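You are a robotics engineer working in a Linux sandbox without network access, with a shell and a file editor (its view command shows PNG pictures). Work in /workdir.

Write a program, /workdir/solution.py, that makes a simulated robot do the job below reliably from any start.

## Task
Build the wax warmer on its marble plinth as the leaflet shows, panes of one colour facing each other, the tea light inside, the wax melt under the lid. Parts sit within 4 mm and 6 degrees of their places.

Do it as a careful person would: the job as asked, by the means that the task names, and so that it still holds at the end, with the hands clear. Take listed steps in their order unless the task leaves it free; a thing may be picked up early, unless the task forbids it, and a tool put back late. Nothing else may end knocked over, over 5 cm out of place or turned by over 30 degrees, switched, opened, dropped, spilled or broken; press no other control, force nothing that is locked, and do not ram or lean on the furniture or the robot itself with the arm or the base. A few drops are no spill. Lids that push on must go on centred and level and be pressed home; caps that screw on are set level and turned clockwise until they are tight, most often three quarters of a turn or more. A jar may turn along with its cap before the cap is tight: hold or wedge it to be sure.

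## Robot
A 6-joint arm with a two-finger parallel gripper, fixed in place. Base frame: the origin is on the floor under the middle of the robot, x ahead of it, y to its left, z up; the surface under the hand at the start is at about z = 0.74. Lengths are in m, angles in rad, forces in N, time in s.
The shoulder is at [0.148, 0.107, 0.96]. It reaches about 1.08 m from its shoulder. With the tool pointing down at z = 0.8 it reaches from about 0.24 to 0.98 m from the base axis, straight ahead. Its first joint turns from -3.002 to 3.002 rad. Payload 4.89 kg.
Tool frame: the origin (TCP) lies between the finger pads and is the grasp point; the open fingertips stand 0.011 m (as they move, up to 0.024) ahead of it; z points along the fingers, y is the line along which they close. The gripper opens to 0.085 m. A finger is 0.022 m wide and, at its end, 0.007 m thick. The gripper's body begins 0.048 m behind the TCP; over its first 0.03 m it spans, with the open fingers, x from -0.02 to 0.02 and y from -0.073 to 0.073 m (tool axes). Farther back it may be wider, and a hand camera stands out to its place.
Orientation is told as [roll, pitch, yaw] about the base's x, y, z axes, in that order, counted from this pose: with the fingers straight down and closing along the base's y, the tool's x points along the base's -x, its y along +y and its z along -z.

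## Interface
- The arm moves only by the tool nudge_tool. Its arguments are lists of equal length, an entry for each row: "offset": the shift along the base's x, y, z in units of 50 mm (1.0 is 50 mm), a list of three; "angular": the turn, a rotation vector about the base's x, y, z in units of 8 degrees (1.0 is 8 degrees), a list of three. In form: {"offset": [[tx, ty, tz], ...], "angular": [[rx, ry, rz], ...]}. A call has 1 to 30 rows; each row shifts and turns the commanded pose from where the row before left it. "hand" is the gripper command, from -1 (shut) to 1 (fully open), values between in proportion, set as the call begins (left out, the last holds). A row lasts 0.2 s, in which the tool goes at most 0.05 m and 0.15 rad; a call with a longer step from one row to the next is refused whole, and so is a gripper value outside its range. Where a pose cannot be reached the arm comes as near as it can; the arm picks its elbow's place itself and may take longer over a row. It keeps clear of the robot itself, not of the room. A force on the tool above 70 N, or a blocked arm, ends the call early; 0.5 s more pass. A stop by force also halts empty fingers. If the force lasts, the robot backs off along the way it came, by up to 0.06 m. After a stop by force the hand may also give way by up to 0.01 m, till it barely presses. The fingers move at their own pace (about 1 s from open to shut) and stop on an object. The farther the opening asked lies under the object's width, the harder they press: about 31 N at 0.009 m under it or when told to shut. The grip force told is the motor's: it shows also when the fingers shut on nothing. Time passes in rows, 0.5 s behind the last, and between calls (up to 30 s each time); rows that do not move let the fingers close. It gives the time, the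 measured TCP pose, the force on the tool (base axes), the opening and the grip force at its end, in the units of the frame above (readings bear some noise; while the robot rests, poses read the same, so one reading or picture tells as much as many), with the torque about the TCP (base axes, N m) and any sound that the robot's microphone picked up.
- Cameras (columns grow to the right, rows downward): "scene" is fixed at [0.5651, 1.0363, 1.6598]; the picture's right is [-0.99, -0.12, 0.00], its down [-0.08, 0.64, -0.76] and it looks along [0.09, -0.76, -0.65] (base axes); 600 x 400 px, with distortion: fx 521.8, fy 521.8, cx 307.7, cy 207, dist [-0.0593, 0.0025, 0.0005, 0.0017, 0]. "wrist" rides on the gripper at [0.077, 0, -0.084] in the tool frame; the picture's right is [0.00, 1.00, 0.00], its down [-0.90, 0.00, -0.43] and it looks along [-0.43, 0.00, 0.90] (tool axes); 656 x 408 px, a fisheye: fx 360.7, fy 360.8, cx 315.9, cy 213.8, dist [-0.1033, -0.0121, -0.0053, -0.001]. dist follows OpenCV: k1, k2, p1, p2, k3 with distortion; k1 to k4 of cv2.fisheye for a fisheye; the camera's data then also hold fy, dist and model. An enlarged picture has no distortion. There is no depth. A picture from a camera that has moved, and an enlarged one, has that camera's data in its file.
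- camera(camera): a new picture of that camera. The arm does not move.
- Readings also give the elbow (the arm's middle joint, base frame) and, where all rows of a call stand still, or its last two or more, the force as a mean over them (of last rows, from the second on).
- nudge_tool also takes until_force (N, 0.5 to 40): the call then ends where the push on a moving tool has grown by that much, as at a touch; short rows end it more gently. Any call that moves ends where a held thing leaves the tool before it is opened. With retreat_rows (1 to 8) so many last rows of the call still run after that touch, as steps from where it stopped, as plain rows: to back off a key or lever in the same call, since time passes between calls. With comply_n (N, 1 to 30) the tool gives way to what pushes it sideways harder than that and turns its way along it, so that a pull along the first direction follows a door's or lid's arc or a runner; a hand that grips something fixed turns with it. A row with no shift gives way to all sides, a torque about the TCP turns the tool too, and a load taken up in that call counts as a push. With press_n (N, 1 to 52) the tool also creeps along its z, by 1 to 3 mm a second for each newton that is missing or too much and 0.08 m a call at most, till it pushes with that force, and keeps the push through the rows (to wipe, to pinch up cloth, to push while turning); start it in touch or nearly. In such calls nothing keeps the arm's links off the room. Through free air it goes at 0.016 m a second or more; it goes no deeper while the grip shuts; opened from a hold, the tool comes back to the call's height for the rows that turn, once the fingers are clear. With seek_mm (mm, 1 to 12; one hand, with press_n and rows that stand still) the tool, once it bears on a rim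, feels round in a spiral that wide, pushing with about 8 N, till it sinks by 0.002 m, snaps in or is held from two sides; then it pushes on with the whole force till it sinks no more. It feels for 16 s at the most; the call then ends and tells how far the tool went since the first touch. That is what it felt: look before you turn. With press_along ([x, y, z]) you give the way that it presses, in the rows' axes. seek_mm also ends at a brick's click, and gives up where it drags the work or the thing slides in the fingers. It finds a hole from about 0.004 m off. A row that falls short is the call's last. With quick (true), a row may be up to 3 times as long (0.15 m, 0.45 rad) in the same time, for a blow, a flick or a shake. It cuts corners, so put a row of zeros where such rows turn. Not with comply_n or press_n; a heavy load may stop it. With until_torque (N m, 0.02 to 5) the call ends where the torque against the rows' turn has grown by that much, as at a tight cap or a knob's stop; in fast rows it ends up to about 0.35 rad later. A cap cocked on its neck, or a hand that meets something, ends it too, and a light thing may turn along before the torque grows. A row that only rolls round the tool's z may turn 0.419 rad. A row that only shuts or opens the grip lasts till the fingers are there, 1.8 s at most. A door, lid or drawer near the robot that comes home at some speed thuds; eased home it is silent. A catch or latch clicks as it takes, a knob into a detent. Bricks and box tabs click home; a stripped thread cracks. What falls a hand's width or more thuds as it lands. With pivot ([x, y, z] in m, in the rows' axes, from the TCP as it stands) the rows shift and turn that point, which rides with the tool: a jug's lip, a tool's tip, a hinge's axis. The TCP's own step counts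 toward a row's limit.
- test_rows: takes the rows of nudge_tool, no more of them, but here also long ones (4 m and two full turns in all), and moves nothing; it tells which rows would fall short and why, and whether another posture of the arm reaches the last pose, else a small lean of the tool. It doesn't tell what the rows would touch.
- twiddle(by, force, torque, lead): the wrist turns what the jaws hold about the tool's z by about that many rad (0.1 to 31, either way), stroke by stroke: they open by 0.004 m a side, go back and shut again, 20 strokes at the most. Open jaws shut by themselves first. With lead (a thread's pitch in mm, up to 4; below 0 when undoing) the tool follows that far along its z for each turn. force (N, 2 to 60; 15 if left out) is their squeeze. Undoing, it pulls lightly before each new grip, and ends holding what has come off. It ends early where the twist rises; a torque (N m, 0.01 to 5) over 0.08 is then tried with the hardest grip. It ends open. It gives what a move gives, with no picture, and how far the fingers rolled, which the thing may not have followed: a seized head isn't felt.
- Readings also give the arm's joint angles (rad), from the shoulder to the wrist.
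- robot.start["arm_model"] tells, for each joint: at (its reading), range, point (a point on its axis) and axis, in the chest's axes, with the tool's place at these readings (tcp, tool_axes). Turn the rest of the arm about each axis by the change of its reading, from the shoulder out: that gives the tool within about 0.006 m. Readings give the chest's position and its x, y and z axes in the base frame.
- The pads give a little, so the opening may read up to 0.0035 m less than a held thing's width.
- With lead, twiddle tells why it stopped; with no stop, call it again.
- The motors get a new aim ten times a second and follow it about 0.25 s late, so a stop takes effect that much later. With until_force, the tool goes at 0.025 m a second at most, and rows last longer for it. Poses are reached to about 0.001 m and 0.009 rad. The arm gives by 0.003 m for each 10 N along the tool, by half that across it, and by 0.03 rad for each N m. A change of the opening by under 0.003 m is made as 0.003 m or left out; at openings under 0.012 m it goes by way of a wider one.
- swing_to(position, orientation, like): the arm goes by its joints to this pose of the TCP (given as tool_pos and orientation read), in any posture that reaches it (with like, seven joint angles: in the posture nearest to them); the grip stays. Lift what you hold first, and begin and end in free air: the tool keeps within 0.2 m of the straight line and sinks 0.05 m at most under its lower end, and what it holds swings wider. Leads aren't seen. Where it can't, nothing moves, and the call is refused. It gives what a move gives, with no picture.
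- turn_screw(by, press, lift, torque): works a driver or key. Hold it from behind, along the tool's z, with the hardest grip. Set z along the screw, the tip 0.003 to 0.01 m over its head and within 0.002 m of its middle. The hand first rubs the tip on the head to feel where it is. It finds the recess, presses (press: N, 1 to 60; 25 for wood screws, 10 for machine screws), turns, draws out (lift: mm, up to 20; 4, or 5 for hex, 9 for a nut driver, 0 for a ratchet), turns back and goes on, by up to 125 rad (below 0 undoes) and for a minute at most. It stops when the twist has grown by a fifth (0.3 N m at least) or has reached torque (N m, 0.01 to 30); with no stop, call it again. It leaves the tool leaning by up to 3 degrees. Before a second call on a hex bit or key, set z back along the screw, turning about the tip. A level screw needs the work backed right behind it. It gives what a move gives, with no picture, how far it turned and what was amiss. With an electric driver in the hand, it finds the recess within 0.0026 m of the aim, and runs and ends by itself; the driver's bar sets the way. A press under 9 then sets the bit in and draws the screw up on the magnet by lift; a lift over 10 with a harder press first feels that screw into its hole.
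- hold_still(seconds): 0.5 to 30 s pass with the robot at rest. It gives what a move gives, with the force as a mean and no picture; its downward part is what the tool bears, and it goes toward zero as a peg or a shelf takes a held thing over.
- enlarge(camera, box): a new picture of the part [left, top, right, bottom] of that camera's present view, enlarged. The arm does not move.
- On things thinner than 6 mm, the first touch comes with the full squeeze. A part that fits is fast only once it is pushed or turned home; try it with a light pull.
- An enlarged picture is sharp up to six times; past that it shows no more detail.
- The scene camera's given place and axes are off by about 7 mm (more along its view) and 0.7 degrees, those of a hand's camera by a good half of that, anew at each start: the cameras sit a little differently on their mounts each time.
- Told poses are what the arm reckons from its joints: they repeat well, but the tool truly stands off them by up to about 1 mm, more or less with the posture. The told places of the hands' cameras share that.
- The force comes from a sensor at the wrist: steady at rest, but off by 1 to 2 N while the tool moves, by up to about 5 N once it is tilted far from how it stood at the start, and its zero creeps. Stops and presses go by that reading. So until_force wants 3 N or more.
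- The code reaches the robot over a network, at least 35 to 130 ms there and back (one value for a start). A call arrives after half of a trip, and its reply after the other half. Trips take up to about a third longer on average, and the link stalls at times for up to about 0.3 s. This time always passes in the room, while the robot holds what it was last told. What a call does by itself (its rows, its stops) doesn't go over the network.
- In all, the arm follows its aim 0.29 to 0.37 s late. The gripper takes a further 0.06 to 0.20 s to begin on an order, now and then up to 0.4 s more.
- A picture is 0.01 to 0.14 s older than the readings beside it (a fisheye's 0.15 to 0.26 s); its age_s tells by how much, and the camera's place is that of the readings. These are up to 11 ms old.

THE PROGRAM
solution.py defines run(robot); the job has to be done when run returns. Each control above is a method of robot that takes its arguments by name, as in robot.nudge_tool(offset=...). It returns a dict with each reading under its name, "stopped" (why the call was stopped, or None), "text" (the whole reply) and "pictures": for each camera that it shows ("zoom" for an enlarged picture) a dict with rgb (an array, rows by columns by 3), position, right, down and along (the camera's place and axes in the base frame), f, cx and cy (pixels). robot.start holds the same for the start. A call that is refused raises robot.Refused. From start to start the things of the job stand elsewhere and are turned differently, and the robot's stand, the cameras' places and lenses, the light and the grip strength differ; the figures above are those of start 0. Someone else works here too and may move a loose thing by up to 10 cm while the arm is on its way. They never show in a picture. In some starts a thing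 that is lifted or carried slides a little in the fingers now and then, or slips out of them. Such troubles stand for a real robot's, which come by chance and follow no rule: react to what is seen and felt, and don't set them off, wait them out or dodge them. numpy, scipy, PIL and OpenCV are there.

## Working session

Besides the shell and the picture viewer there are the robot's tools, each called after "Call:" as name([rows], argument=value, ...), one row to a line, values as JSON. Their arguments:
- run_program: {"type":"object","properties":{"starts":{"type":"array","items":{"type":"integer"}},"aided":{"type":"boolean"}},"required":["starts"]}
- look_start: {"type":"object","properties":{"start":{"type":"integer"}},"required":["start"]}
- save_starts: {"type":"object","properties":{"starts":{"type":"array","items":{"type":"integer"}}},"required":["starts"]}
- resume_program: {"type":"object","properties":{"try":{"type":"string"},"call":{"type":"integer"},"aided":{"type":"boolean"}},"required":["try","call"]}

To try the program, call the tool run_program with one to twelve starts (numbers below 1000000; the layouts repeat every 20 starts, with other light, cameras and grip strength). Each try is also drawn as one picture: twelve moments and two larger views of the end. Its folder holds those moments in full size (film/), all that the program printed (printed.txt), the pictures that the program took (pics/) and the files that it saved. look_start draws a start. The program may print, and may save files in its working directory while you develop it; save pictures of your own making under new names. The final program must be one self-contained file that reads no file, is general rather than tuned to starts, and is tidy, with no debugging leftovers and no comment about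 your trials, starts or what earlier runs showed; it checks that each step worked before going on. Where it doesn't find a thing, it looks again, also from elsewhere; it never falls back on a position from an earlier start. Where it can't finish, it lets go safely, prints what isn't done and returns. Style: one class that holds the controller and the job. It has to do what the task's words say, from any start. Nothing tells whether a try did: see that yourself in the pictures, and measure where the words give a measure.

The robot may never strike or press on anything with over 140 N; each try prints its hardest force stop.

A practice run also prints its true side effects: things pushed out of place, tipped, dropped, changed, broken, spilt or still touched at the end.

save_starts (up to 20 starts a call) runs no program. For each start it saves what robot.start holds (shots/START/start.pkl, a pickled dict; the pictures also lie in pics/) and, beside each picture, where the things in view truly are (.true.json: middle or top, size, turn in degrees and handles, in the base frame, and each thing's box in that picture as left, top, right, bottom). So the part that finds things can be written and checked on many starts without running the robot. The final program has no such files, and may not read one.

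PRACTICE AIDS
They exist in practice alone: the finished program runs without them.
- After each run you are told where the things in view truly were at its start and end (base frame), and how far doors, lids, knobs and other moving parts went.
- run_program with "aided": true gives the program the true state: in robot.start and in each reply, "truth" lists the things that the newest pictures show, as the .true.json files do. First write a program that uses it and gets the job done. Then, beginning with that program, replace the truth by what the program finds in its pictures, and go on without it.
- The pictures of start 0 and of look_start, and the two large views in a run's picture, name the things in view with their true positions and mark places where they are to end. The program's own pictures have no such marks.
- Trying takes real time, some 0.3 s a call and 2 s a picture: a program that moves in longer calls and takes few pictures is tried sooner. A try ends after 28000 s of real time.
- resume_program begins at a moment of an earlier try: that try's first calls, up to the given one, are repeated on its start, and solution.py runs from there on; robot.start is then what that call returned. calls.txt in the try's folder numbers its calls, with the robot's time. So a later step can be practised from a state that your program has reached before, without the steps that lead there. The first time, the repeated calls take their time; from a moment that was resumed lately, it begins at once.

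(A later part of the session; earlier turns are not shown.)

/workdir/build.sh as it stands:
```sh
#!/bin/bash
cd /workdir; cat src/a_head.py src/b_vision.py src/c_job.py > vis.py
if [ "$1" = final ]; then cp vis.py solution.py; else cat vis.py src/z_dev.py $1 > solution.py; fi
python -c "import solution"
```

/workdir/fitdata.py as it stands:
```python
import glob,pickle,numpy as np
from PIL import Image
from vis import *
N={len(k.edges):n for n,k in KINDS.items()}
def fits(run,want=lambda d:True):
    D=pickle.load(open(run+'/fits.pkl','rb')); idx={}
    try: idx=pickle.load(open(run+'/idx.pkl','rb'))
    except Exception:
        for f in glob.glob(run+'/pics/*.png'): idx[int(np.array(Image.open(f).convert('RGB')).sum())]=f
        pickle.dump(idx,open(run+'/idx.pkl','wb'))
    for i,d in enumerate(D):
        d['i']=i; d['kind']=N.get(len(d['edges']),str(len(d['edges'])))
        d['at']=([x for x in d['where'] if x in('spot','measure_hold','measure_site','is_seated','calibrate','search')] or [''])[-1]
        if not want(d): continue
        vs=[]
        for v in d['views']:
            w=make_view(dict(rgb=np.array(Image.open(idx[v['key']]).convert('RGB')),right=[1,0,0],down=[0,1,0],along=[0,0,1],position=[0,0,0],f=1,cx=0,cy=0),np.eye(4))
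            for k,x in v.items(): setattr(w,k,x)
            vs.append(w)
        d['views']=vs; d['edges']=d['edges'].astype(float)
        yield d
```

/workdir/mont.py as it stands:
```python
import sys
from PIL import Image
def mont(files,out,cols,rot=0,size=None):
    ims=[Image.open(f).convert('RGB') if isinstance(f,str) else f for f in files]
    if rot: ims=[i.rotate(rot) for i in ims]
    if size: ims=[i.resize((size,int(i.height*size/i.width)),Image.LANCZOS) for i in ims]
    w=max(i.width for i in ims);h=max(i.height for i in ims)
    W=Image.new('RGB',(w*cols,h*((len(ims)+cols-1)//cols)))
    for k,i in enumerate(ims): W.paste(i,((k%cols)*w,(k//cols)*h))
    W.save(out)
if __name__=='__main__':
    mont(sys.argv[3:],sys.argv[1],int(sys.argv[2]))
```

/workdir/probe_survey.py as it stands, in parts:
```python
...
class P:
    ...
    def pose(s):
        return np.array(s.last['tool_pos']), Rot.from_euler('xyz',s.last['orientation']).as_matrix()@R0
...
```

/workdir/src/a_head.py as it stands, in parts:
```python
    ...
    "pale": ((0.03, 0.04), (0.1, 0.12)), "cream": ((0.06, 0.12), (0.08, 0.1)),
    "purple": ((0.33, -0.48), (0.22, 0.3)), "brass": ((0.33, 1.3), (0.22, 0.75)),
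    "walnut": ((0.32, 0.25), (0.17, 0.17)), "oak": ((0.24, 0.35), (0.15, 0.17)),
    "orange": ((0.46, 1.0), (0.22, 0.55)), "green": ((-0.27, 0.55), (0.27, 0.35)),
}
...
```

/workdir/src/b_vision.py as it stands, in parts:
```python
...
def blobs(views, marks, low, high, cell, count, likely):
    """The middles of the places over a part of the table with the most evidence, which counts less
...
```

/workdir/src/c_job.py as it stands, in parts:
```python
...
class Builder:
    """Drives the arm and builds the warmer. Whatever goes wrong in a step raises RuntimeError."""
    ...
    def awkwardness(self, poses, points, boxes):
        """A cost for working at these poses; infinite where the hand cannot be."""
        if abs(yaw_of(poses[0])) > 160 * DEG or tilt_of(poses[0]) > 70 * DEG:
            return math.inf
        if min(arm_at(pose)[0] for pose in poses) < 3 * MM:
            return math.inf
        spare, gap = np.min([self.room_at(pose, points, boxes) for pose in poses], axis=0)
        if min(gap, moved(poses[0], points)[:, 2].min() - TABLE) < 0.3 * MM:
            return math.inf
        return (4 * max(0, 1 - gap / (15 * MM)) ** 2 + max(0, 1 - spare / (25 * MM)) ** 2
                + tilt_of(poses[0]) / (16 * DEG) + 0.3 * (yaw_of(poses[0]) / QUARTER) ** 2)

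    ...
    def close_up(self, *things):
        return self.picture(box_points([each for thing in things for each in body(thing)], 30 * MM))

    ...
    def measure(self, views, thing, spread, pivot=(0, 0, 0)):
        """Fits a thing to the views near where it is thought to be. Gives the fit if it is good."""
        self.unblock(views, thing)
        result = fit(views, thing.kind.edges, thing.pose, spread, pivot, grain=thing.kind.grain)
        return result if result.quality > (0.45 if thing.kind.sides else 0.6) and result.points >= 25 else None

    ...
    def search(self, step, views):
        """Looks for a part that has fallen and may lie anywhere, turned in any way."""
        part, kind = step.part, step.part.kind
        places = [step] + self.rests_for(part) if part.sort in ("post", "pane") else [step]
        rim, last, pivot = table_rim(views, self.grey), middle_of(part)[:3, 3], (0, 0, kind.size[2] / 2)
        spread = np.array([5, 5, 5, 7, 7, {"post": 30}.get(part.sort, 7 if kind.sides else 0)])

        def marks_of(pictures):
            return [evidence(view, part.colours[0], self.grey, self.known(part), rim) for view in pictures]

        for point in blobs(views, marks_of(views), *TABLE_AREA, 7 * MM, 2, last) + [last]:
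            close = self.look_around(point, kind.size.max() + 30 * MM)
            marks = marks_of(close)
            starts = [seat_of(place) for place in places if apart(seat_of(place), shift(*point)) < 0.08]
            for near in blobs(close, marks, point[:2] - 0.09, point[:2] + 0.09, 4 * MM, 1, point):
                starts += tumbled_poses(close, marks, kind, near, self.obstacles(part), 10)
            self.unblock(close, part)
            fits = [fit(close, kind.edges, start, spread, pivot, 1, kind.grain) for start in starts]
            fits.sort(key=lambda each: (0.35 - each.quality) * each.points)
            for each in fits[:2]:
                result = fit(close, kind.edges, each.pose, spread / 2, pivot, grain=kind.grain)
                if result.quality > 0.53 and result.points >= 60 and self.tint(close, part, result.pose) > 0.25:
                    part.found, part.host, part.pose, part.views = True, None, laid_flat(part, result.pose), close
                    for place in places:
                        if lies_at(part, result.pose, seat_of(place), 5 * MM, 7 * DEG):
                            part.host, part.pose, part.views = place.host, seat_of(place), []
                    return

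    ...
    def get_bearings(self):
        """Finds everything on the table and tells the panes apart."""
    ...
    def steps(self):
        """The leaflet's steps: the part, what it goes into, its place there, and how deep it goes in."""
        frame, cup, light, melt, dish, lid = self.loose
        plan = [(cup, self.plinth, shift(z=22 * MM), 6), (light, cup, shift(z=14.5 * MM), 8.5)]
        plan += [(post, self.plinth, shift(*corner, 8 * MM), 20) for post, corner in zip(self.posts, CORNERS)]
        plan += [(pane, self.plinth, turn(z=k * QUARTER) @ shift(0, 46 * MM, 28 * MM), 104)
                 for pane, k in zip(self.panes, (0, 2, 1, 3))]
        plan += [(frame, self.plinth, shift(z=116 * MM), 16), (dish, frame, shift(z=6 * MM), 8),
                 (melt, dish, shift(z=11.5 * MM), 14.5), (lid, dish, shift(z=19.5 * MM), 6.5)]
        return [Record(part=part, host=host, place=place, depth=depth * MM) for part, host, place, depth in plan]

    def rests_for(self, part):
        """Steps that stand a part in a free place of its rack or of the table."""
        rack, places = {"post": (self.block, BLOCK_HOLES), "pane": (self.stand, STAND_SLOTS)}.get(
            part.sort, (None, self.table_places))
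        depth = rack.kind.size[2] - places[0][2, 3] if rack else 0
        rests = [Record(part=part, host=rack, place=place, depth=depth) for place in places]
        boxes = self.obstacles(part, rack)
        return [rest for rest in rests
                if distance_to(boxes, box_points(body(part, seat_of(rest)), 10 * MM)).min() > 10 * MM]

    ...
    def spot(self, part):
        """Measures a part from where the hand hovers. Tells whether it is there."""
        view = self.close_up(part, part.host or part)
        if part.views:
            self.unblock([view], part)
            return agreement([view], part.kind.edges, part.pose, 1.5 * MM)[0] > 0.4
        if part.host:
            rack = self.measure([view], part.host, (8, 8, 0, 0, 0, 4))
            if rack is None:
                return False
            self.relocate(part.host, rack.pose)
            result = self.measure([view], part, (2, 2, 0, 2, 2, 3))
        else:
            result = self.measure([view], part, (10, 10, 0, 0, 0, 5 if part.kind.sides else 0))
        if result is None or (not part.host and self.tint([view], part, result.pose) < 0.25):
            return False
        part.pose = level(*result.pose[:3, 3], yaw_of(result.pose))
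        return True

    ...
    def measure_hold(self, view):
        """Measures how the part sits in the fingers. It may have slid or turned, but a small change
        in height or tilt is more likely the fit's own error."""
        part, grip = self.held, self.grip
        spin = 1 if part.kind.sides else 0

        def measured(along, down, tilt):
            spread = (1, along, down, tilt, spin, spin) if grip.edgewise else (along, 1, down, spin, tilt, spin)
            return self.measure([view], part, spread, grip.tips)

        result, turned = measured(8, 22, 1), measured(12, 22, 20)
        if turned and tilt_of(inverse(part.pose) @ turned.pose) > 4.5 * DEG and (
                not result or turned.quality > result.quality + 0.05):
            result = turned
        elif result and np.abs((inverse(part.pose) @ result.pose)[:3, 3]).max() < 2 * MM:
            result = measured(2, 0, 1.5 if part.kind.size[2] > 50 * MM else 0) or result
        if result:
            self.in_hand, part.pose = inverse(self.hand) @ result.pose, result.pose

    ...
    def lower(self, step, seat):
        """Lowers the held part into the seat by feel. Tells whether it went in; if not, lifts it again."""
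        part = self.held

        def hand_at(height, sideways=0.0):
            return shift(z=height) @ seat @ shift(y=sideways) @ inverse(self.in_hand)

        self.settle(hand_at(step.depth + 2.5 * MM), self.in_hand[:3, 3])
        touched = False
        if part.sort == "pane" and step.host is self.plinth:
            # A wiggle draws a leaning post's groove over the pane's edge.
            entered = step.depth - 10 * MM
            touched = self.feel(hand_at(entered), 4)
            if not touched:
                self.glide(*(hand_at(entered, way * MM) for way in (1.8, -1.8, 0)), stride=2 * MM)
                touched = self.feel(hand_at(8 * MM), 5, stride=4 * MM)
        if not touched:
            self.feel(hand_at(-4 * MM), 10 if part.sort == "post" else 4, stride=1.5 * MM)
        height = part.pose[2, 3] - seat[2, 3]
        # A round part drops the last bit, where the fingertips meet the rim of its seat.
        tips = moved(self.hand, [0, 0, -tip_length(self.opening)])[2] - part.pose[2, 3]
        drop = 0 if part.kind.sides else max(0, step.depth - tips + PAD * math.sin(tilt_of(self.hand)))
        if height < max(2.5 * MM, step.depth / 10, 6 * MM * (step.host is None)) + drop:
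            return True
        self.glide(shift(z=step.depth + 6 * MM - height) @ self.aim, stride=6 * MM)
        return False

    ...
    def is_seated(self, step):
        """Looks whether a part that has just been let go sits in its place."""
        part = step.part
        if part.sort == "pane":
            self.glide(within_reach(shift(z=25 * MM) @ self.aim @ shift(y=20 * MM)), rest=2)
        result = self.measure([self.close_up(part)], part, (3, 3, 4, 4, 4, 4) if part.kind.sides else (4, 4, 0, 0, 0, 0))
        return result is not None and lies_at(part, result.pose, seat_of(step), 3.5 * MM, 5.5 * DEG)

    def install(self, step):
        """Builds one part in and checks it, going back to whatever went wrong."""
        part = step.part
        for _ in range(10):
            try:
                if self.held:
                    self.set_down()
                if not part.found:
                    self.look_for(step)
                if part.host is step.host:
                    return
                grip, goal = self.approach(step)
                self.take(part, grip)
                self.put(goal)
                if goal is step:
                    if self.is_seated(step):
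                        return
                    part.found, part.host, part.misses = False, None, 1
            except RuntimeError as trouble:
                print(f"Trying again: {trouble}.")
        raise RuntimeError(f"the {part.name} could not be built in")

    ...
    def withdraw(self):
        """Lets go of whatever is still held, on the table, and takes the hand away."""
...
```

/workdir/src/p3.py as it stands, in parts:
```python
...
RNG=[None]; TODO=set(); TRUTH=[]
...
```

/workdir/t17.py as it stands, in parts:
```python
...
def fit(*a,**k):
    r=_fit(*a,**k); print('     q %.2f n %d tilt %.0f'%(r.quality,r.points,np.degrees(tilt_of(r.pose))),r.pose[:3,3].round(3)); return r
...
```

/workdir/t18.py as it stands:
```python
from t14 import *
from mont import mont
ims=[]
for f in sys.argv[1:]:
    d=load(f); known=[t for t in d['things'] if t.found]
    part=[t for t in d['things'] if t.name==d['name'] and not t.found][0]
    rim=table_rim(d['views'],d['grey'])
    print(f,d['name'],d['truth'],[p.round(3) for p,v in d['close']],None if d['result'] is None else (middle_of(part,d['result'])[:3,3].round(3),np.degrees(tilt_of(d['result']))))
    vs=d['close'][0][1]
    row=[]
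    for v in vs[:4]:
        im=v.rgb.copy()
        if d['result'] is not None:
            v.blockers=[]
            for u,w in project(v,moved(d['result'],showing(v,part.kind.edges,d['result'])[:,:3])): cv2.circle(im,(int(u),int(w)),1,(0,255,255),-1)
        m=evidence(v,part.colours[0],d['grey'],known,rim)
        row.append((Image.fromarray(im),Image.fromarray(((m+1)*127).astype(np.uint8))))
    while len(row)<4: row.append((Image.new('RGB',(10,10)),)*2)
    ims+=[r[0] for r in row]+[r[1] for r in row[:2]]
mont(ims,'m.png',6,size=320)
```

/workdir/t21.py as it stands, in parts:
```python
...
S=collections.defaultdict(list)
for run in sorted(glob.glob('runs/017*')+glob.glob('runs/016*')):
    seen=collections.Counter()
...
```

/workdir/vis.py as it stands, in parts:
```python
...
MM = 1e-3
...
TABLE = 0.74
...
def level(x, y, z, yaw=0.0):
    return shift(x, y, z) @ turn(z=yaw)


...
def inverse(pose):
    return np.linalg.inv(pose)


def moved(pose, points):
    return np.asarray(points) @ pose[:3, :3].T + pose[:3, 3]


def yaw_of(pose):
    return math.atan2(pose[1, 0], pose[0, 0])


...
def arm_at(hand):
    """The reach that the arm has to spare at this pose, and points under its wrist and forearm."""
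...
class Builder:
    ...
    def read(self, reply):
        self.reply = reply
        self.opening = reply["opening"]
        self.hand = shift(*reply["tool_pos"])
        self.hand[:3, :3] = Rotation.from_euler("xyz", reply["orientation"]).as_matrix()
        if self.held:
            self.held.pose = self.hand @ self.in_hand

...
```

```bash
cd /workdir && sed -i "s/glob.glob('runs\/017\*')+glob.glob('runs\/016\*')/[f[:-9] for f in glob.glob('runs\/*\/fits.pkl')]/" t21.py && python t21.py; ls runs/*/fits.pkl | wc -l; du -sh runs; df -h /workdir | tail -1
```

```text
candle cup 12
 min [0.3  0.34 0.41 1.28 1.48 1.73 0.4  0.43 0.46 0.49]
 med [0.35 0.38 0.44 1.5  1.61 1.94 0.59 0.65 0.72 0.89]
 max [0.42 0.47 0.58 1.66 1.79 2.27 0.79 0.86 0.95 0.96]
tea light 12
 min [0.04 0.05 0.06 0.1  0.11 0.11 1.28 1.61 1.64 1.  ]
 med [0.06 0.06 0.07 0.12 0.13 0.14 1.6  1.66 1.71 1.  ]
 max [0.07 0.08 0.1  0.13 0.15 0.18 1.76 1.86 1.92 1.  ]
post block 24
 min [0.09 0.21 0.25 0.09 0.32 0.37 0.39 0.7  1.04 0.65]
 med [0.11 0.24 0.28 0.13 0.34 0.41 0.57 1.01 1.2  0.82]
 max [0.18 0.29 0.39 0.24 0.44 0.61 0.83 1.2  1.41 0.84]
post 24
 min [0.33 0.37 0.41 0.3  0.37 0.43 0.12 0.27 0.37 0.03]
 med [0.36 0.39 0.44 0.33 0.4  0.49 0.2  0.39 0.5  0.5 ]
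 max [0.45 0.54 0.65 0.41 0.56 0.65 0.27 0.49 0.64 0.72]
pane stand 24
 min [-0.    0.22  0.28  0.03  0.33  0.4   0.43  0.87  1.07  0.47]
 med [0.05 0.25 0.32 0.13 0.38 0.52 0.57 1.02 1.29 0.73]
 max [0.1  0.29 0.41 0.27 0.47 0.67 0.74 1.35 1.65 0.82]
pane 24
 min [0.41 0.48 0.57 0.52 1.02 1.39 0.6  0.64 0.82 0.48]
 med [0.46 0.53 0.59 0.89 1.16 1.64 0.75 0.81 0.99 0.83]
 max [0.52 0.65 0.71 1.03 1.35 1.91 1.01 1.13 1.27 0.92]
top frame 13
 min [0.28 0.33 0.36 0.19 0.26 0.32 0.31 0.41 0.51 0.64]
 med [0.29 0.34 0.38 0.21 0.29 0.35 0.38 0.49 0.58 1.  ]
 max [0.35 0.4  0.45 0.28 0.37 0.45 0.54 0.62 0.7  1.  ]
melting dish 12
 min [0.01 0.01 0.02 0.02 0.03 0.03 0.94 1.17 1.44 0.62]
 med [0.03 0.04 0.07 0.05 0.06 0.09 1.1  1.31 1.51 0.97]
 max [0.05 0.07 0.11 0.07 0.1  0.15 1.41 1.58 1.69 1.  ]
wax melt 12
 min [ 0.33  0.34  0.36 -0.63 -0.59 -0.56  0.89  1.03  1.1   0.88]
 med [ 0.35  0.37  0.38 -0.58 -0.57 -0.55  1.01  1.07  1.14  1.  ]
 max [ 0.43  0.46  0.52 -0.53 -0.51 -0.49  1.2   1.24  1.27  1.  ]
lid 13
 min [0.15 0.3  0.33 0.36 1.17 1.33 0.42 0.53 0.64 0.82]
 med [0.18 0.31 0.35 0.47 1.25 1.4  0.45 0.58 1.01 0.87]
 max [0.24 0.37 0.42 0.67 1.55 1.85 0.47 0.61 1.27 0.91]
12
3.6G	runs
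/dev/vda        252G  5.0G   77G   7% /
```

```bash
cd /workdir && python - <<'E'
p='src/a_head.py'; s=open(p).read()
s=s.replace('"brass": ((0.33, 1.3), (0.22, 0.75))','"brass": ((0.36, 1.5), (0.26, 0.85))')
s=s.replace('"walnut": ((0.32, 0.25), (0.17, 0.17))','"walnut": ((0.43, 0.4), (0.24, 0.27))')
s=s.replace('"orange": ((0.46, 1.0), (0.22, 0.55))','"orange": ((0.52, 1.15), (0.24, 0.68))')
open(p,'w').write(s)
E
./build.sh; python t21.py | grep -A1 -E "^[a-z]" | grep -v "^--" | awk '{printf "%s ", ($1=="min"? $NF"\n" : $0)}'; (python t17.py runs/016_start21/search00.pkl runs/016_start21/search01.pkl | cut -c1-40,200- &  python t17.py runs/016_start33/search00.pkl runs/016_start33/search01.pkl | cut -c1-40,200-; wait)
```

```text
candle cup 12 0.79]
 tea light 12 ]
 post block 24 0.65]
 post 24 0.72]
 pane stand 24 0.47]
 pane 24 0.79]
 top frame 13 0.89]
 melting dish 12 0.62]
 wax melt 12 0.88]
 lid 13 0.79]
 runs/016_start21/search00.pkl post {(0.5 -73.0)} -> False [0.668 0.074 0.957] tilt 0 35 s
runs/016_start21/search01.pkl post {(0.5 -73.0)} -> False [0.668 0.074 0.957] tilt 0 33 s
runs/016_start33/search00.pkl post {(0.5 (0, -83.0)} -> False [ 0.657 -0.085  0.882] tilt 0 39 s
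runs/016_start33/search01.pkl post {(0.5 (0, -83.0)} -> False [ 0.657 -0.085  0.882] tilt 0 39 s
```

```bash
cd /workdir && python t18.py runs/016_start21/search00.pkl runs/016_start33/search00.pkl >/dev/null; (python t17.py -v runs/016_start21/search00.pkl | cut -c1-100 | head -14 > a.txt &  python t17.py -v runs/016_start33/search00.pkl | cut -c1-100 | head -14 > b.txt; wait); paste a.txt b.txt
```

```text
     q 0.26 n 743 tilt 6 [0.596 0.094 0.746]	     q 0.10 n 1092 tilt 3 [ 0.583 -0.005  0.744]
     q 0.26 n 872 tilt 26 [0.603 0.081 0.736]	     q 0.18 n 1255 tilt 9 [ 0.585 -0.058  0.741]
     q 0.25 n 794 tilt 10 [0.577 0.057 0.738]	     q 0.35 n 1259 tilt 2 [ 0.609 -0.057  0.743]
     q 0.17 n 815 tilt 32 [0.594 0.021 0.744]	     q 0.38 n 1218 tilt 0 [ 0.603 -0.058  0.741]
     q 0.20 n 806 tilt 28 [0.596 0.023 0.739]	     q 0.38 n 1270 tilt 0 [ 0.604 -0.058  0.741]
     q 0.19 n 746 tilt 30 [0.598 0.027 0.734]	     q 0.33 n 1258 tilt 3 [ 0.609 -0.058  0.738]
     q 0.16 n 878 tilt 44 [0.608 0.024 0.746]	     q 0.29 n 1263 tilt 3 [ 0.607 -0.061  0.738]
     q 0.22 n 664 tilt 33 [0.621 0.07  0.747]	     q 0.26 n 1244 tilt 2 [ 0.607 -0.055  0.741]
     q 0.22 n 680 tilt 48 [0.612 0.02  0.742]	     q 0.38 n 1246 tilt 0 [ 0.604 -0.057  0.743]
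     q 0.19 n 798 tilt 37 [0.597 0.024 0.738]	     q 0.32 n 1257 tilt 2 [ 0.609 -0.057  0.741]
     q 0.18 n 785 tilt 36 [0.596 0.021 0.738]	     q 0.29 n 1263 tilt 3 [ 0.607 -0.061  0.738]
     q 0.25 n 744 tilt 6 [0.596 0.094 0.746]	     q 0.35 n 1259 tilt 3 [ 0.609 -0.057  0.741]
     q 0.23 n 812 tilt 10 [0.576 0.058 0.739]	     q 0.39 n 1246 tilt 0 [ 0.604 -0.057  0.743]
     q 0.13 n 880 tilt 4 [0.596 0.1   0.751]	     q 0.39 n 1245 tilt 0 [ 0.604 -0.057  0.744]
```

View /workdir/m.png

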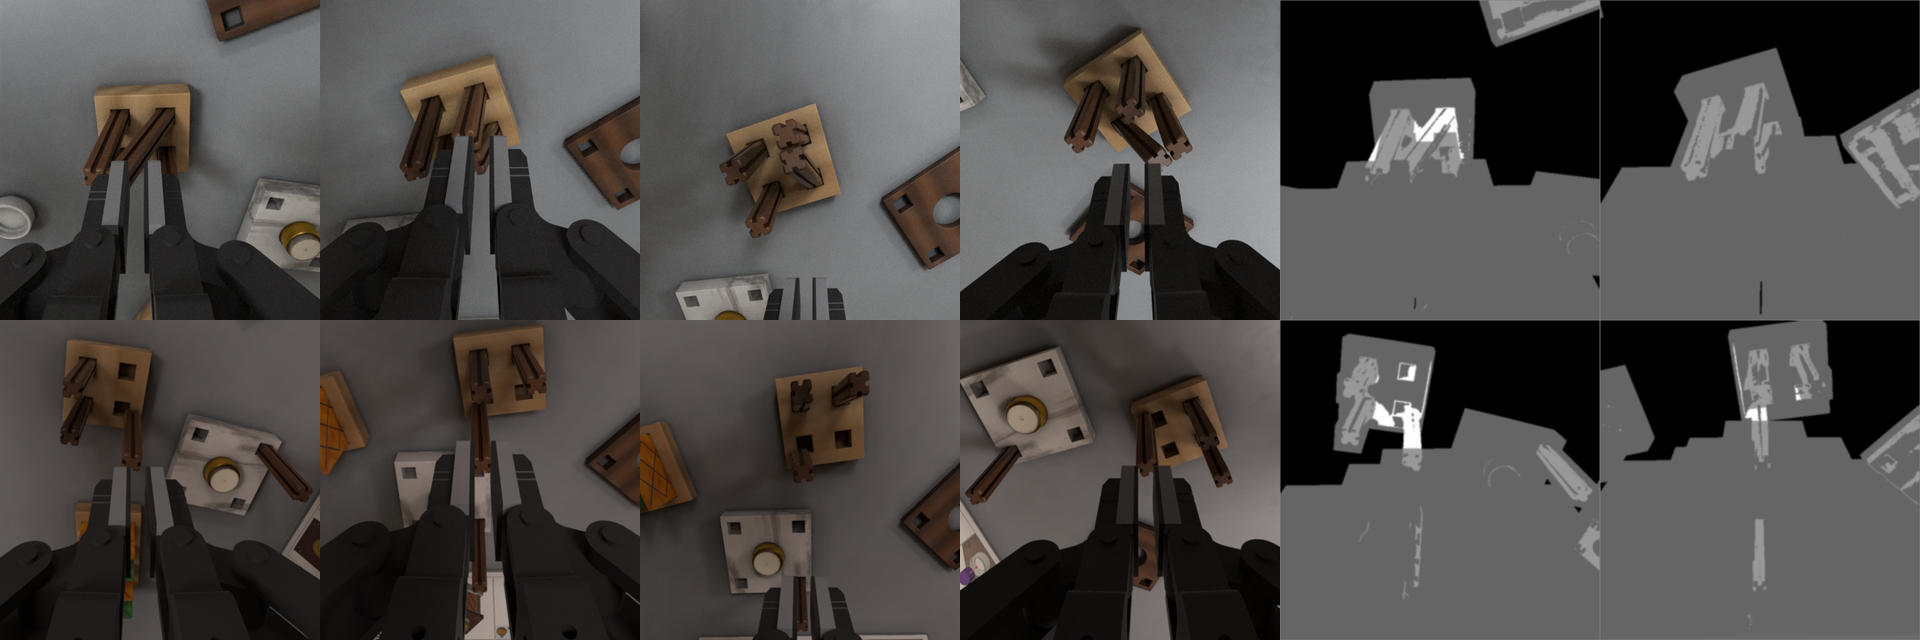

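```bash
cd /workdir && python - <<'E'
p='src/c_job.py'; s=open(p).read()
old=s[s.index('            fits = [fit(close, kind.edges, start, spread, pivot, 1, kind.grain)'):s.index('                if result.quality > 0.53')]
new='''            fits = [fit(close, kind.edges, start, spread, pivot, 1, kind.grain) for start in starts]
            for result in sorted(fits, key=merit, reverse=True)[:2]:
                for leeway in ([*kind.size / 3 / MM, *spread[3:] / 5], spread, spread / 2):
                    result = max(result, fit(close, kind.edges, result.pose, leeway, pivot, 3, kind.grain), key=merit)
'''
s=s.replace(old,new)
s=s.replace('''        for point in blobs(views, marks_of(views)''','''        def merit(result):
            return (result.quality - 0.35) * result.points

        for point in blobs(views, marks_of(views)''')
# frame spot
s=s.replace('(10, 10, 0, 0, 0, 5 if part.kind.sides else 0))','(10, 10, 2, 0, 0, 5) if part.kind.sides else (10, 10, 0, 0, 0, 0))')
s=s.replace('''        part.pose = level(*result.pose[:3, 3], yaw_of(result.pose))
        return True''','''        part.pose = level(*result.pose[:2, 3], part.pose[2, 3], yaw_of(result.pose))
        return True''')
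# slack
s=s.replace('''        """The leaflet's steps: the part, what it goes into, its place there, and how deep it goes in."""''',
'''        """The leaflet's steps: the part, what it goes into, its place there, how deep it goes in, and by
        how much it may fall short of that."""''')
s=s.replace('''        return [Record(part=part, host=host, place=place, depth=depth * MM) for part, host, place, depth in plan]''',
'''        return [Record(part=part, host=host, place=place, depth=depth * MM, slack=max(2.5, depth / 10) * MM)
                for part, host, place, depth in plan]''')
s=s.replace('''        rests = [Record(part=part, host=rack, place=place, depth=depth) for place in places]''',
'''        rests = [Record(part=part, host=rack, place=place, depth=depth, slack=max(6 * MM, depth - 6 * MM))
                 for place in places]''')
s=s.replace('if height < max(2.5 * MM, step.depth / 10, 6 * MM * (step.host is None)) + drop:','if height < step.slack + drop:')
s=s.replace('elif result and np.abs((inverse(part.pose) @ result.pose)[:3, 3]).max() < 2 * MM:','elif result and not grip.edgewise and np.abs((inverse(part.pose) @ result.pose)[:3, 3]).max() < 2 * MM:')
s=s.replace('''        if min(gap, moved(poses[0], points)[:, 2].min() - TABLE) < 0.3 * MM:
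            return math.inf''','''        lowest = min(moved(poses[0], points)[:, 2].min(), arm_at(poses[0])[1][:, 2].min() - 10 * MM)
        if min(gap, lowest - TABLE) < 0.3 * MM:
            return math.inf''')
s=s.replace('''        result = self.measure([self.close_up(part)], part, (3, 3, 4, 4, 4, 4) if part.kind.sides else (4, 4, 0, 0, 0, 0))
''','''        spread = (3, 3, 4, 4, 4, 4) if part.kind.sides else (4, 4, 0, 0, 0, 0)
        result = self.measure([self.close_up(part)], part, spread)
''')
open(p,'w').write(s)
E
./build.sh;  (python t17.py runs/016_start21/search00.pkl runs/016_start21/search01.pkl | cut -c1-40,200- &  python t17.py runs/016_start33/search00.pkl runs/016_start33/search01.pkl | cut -c1-40,200-; wait); grep -n "spot" runs/017_start63/log.txt | grep -i frame; cat t19.py
```

```text
runs/016_start33/search00.pkl post {(0.5 (0, -83.0)} -> True [ 0.604 -0.057  0.832] tilt 0 15 s
runs/016_start33/search01.pkl post {(0.5 (0, -83.0)} -> True [ 0.604 -0.057  0.832] tilt 0 14 s
runs/016_start21/search00.pkl post {(0.5 -73.0)} -> True [0.582 0.09  0.8  ] tilt 22 27 s
runs/016_start21/search01.pkl post {(0.5 -73.0)} -> True [0.574 0.087 0.819] tilt 22 27 s
349: 556.4   spot top frame (True, [405.8, -21.4, 740.0, 0.0, 0.0, 2.3]) cpu 0.3
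371: 599.7   spot top frame (True, [403.4, -36.0, 740.0, 0.0, 0.0, 12.4]) cpu 0.3
from fitdata import *
for run in sorted(glob.glob('runs/017*')):
    out=[]
    for d in fits(run,lambda d:d['at']=='spot' and d['kind'] in('post','post block','top frame') and d['q']>0.5):
        v=d['views'][0]; g=table_grey(v); b=v.smooth_rgb.mean(2); t=np.median(b[has_colour(v.smooth_rgb,'pale',g)&(b>50)])
        P=KINDS[d['kind']].patch if d['kind']!='post' else 0.8*KINDS['post'].edges[:,:3]
        P=moved(d['pose'],P); P=P[in_sight(v,P)]; u,w=np.round(project(v,P)).astype(int).T
        out.append((d['kind'],np.percentile(b[w,u]/t,[10,50,90])))
    print(run[-2:],*['%s %s'%(k,np.mean([x for n,x in out if n==k],0).round(2)) for k in('post','post block','top frame')])
```

```bash
cd /workdir && cat > src/p4.py <<'E'

# ---- probe: only some sorts are dropped; the run goes on after a failure
SORTS=('pane',); ONLY=('post','pane')
def _work(self):
    RNG[0]=np.random.default_rng(int(abs(self.robot.start['pictures']['wrist']['rgb'].astype(int).sum()))%100000)
    for t in self.loose+self.posts+self.panes:
        if t.sort in SORTS: TODO.add(id(t))
    self.get_bearings()
    for step in self.steps():
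        if step.part.sort not in ONLY: continue
        try:
            self.install(step); step.part.fitted=True
            if step.part.sort in SORTS: print('OK',step.part.name)
        except RuntimeError as e:
            print('FAILED',e)
            if self.held: break
    self.withdraw()
Builder.work=_work
E
sed -i 's/for _ in range(10):\n            try/XX/' src/c_job.py
cat src/p3.py src/p4.py > src/p.py; ./build.sh src/p.py; sed -i 's/        for _ in range(10):$/        for _ in range(6):/' solution.py; grep -n "range(6)" solution.py
```

```text
1424:        for _ in range(6):
```

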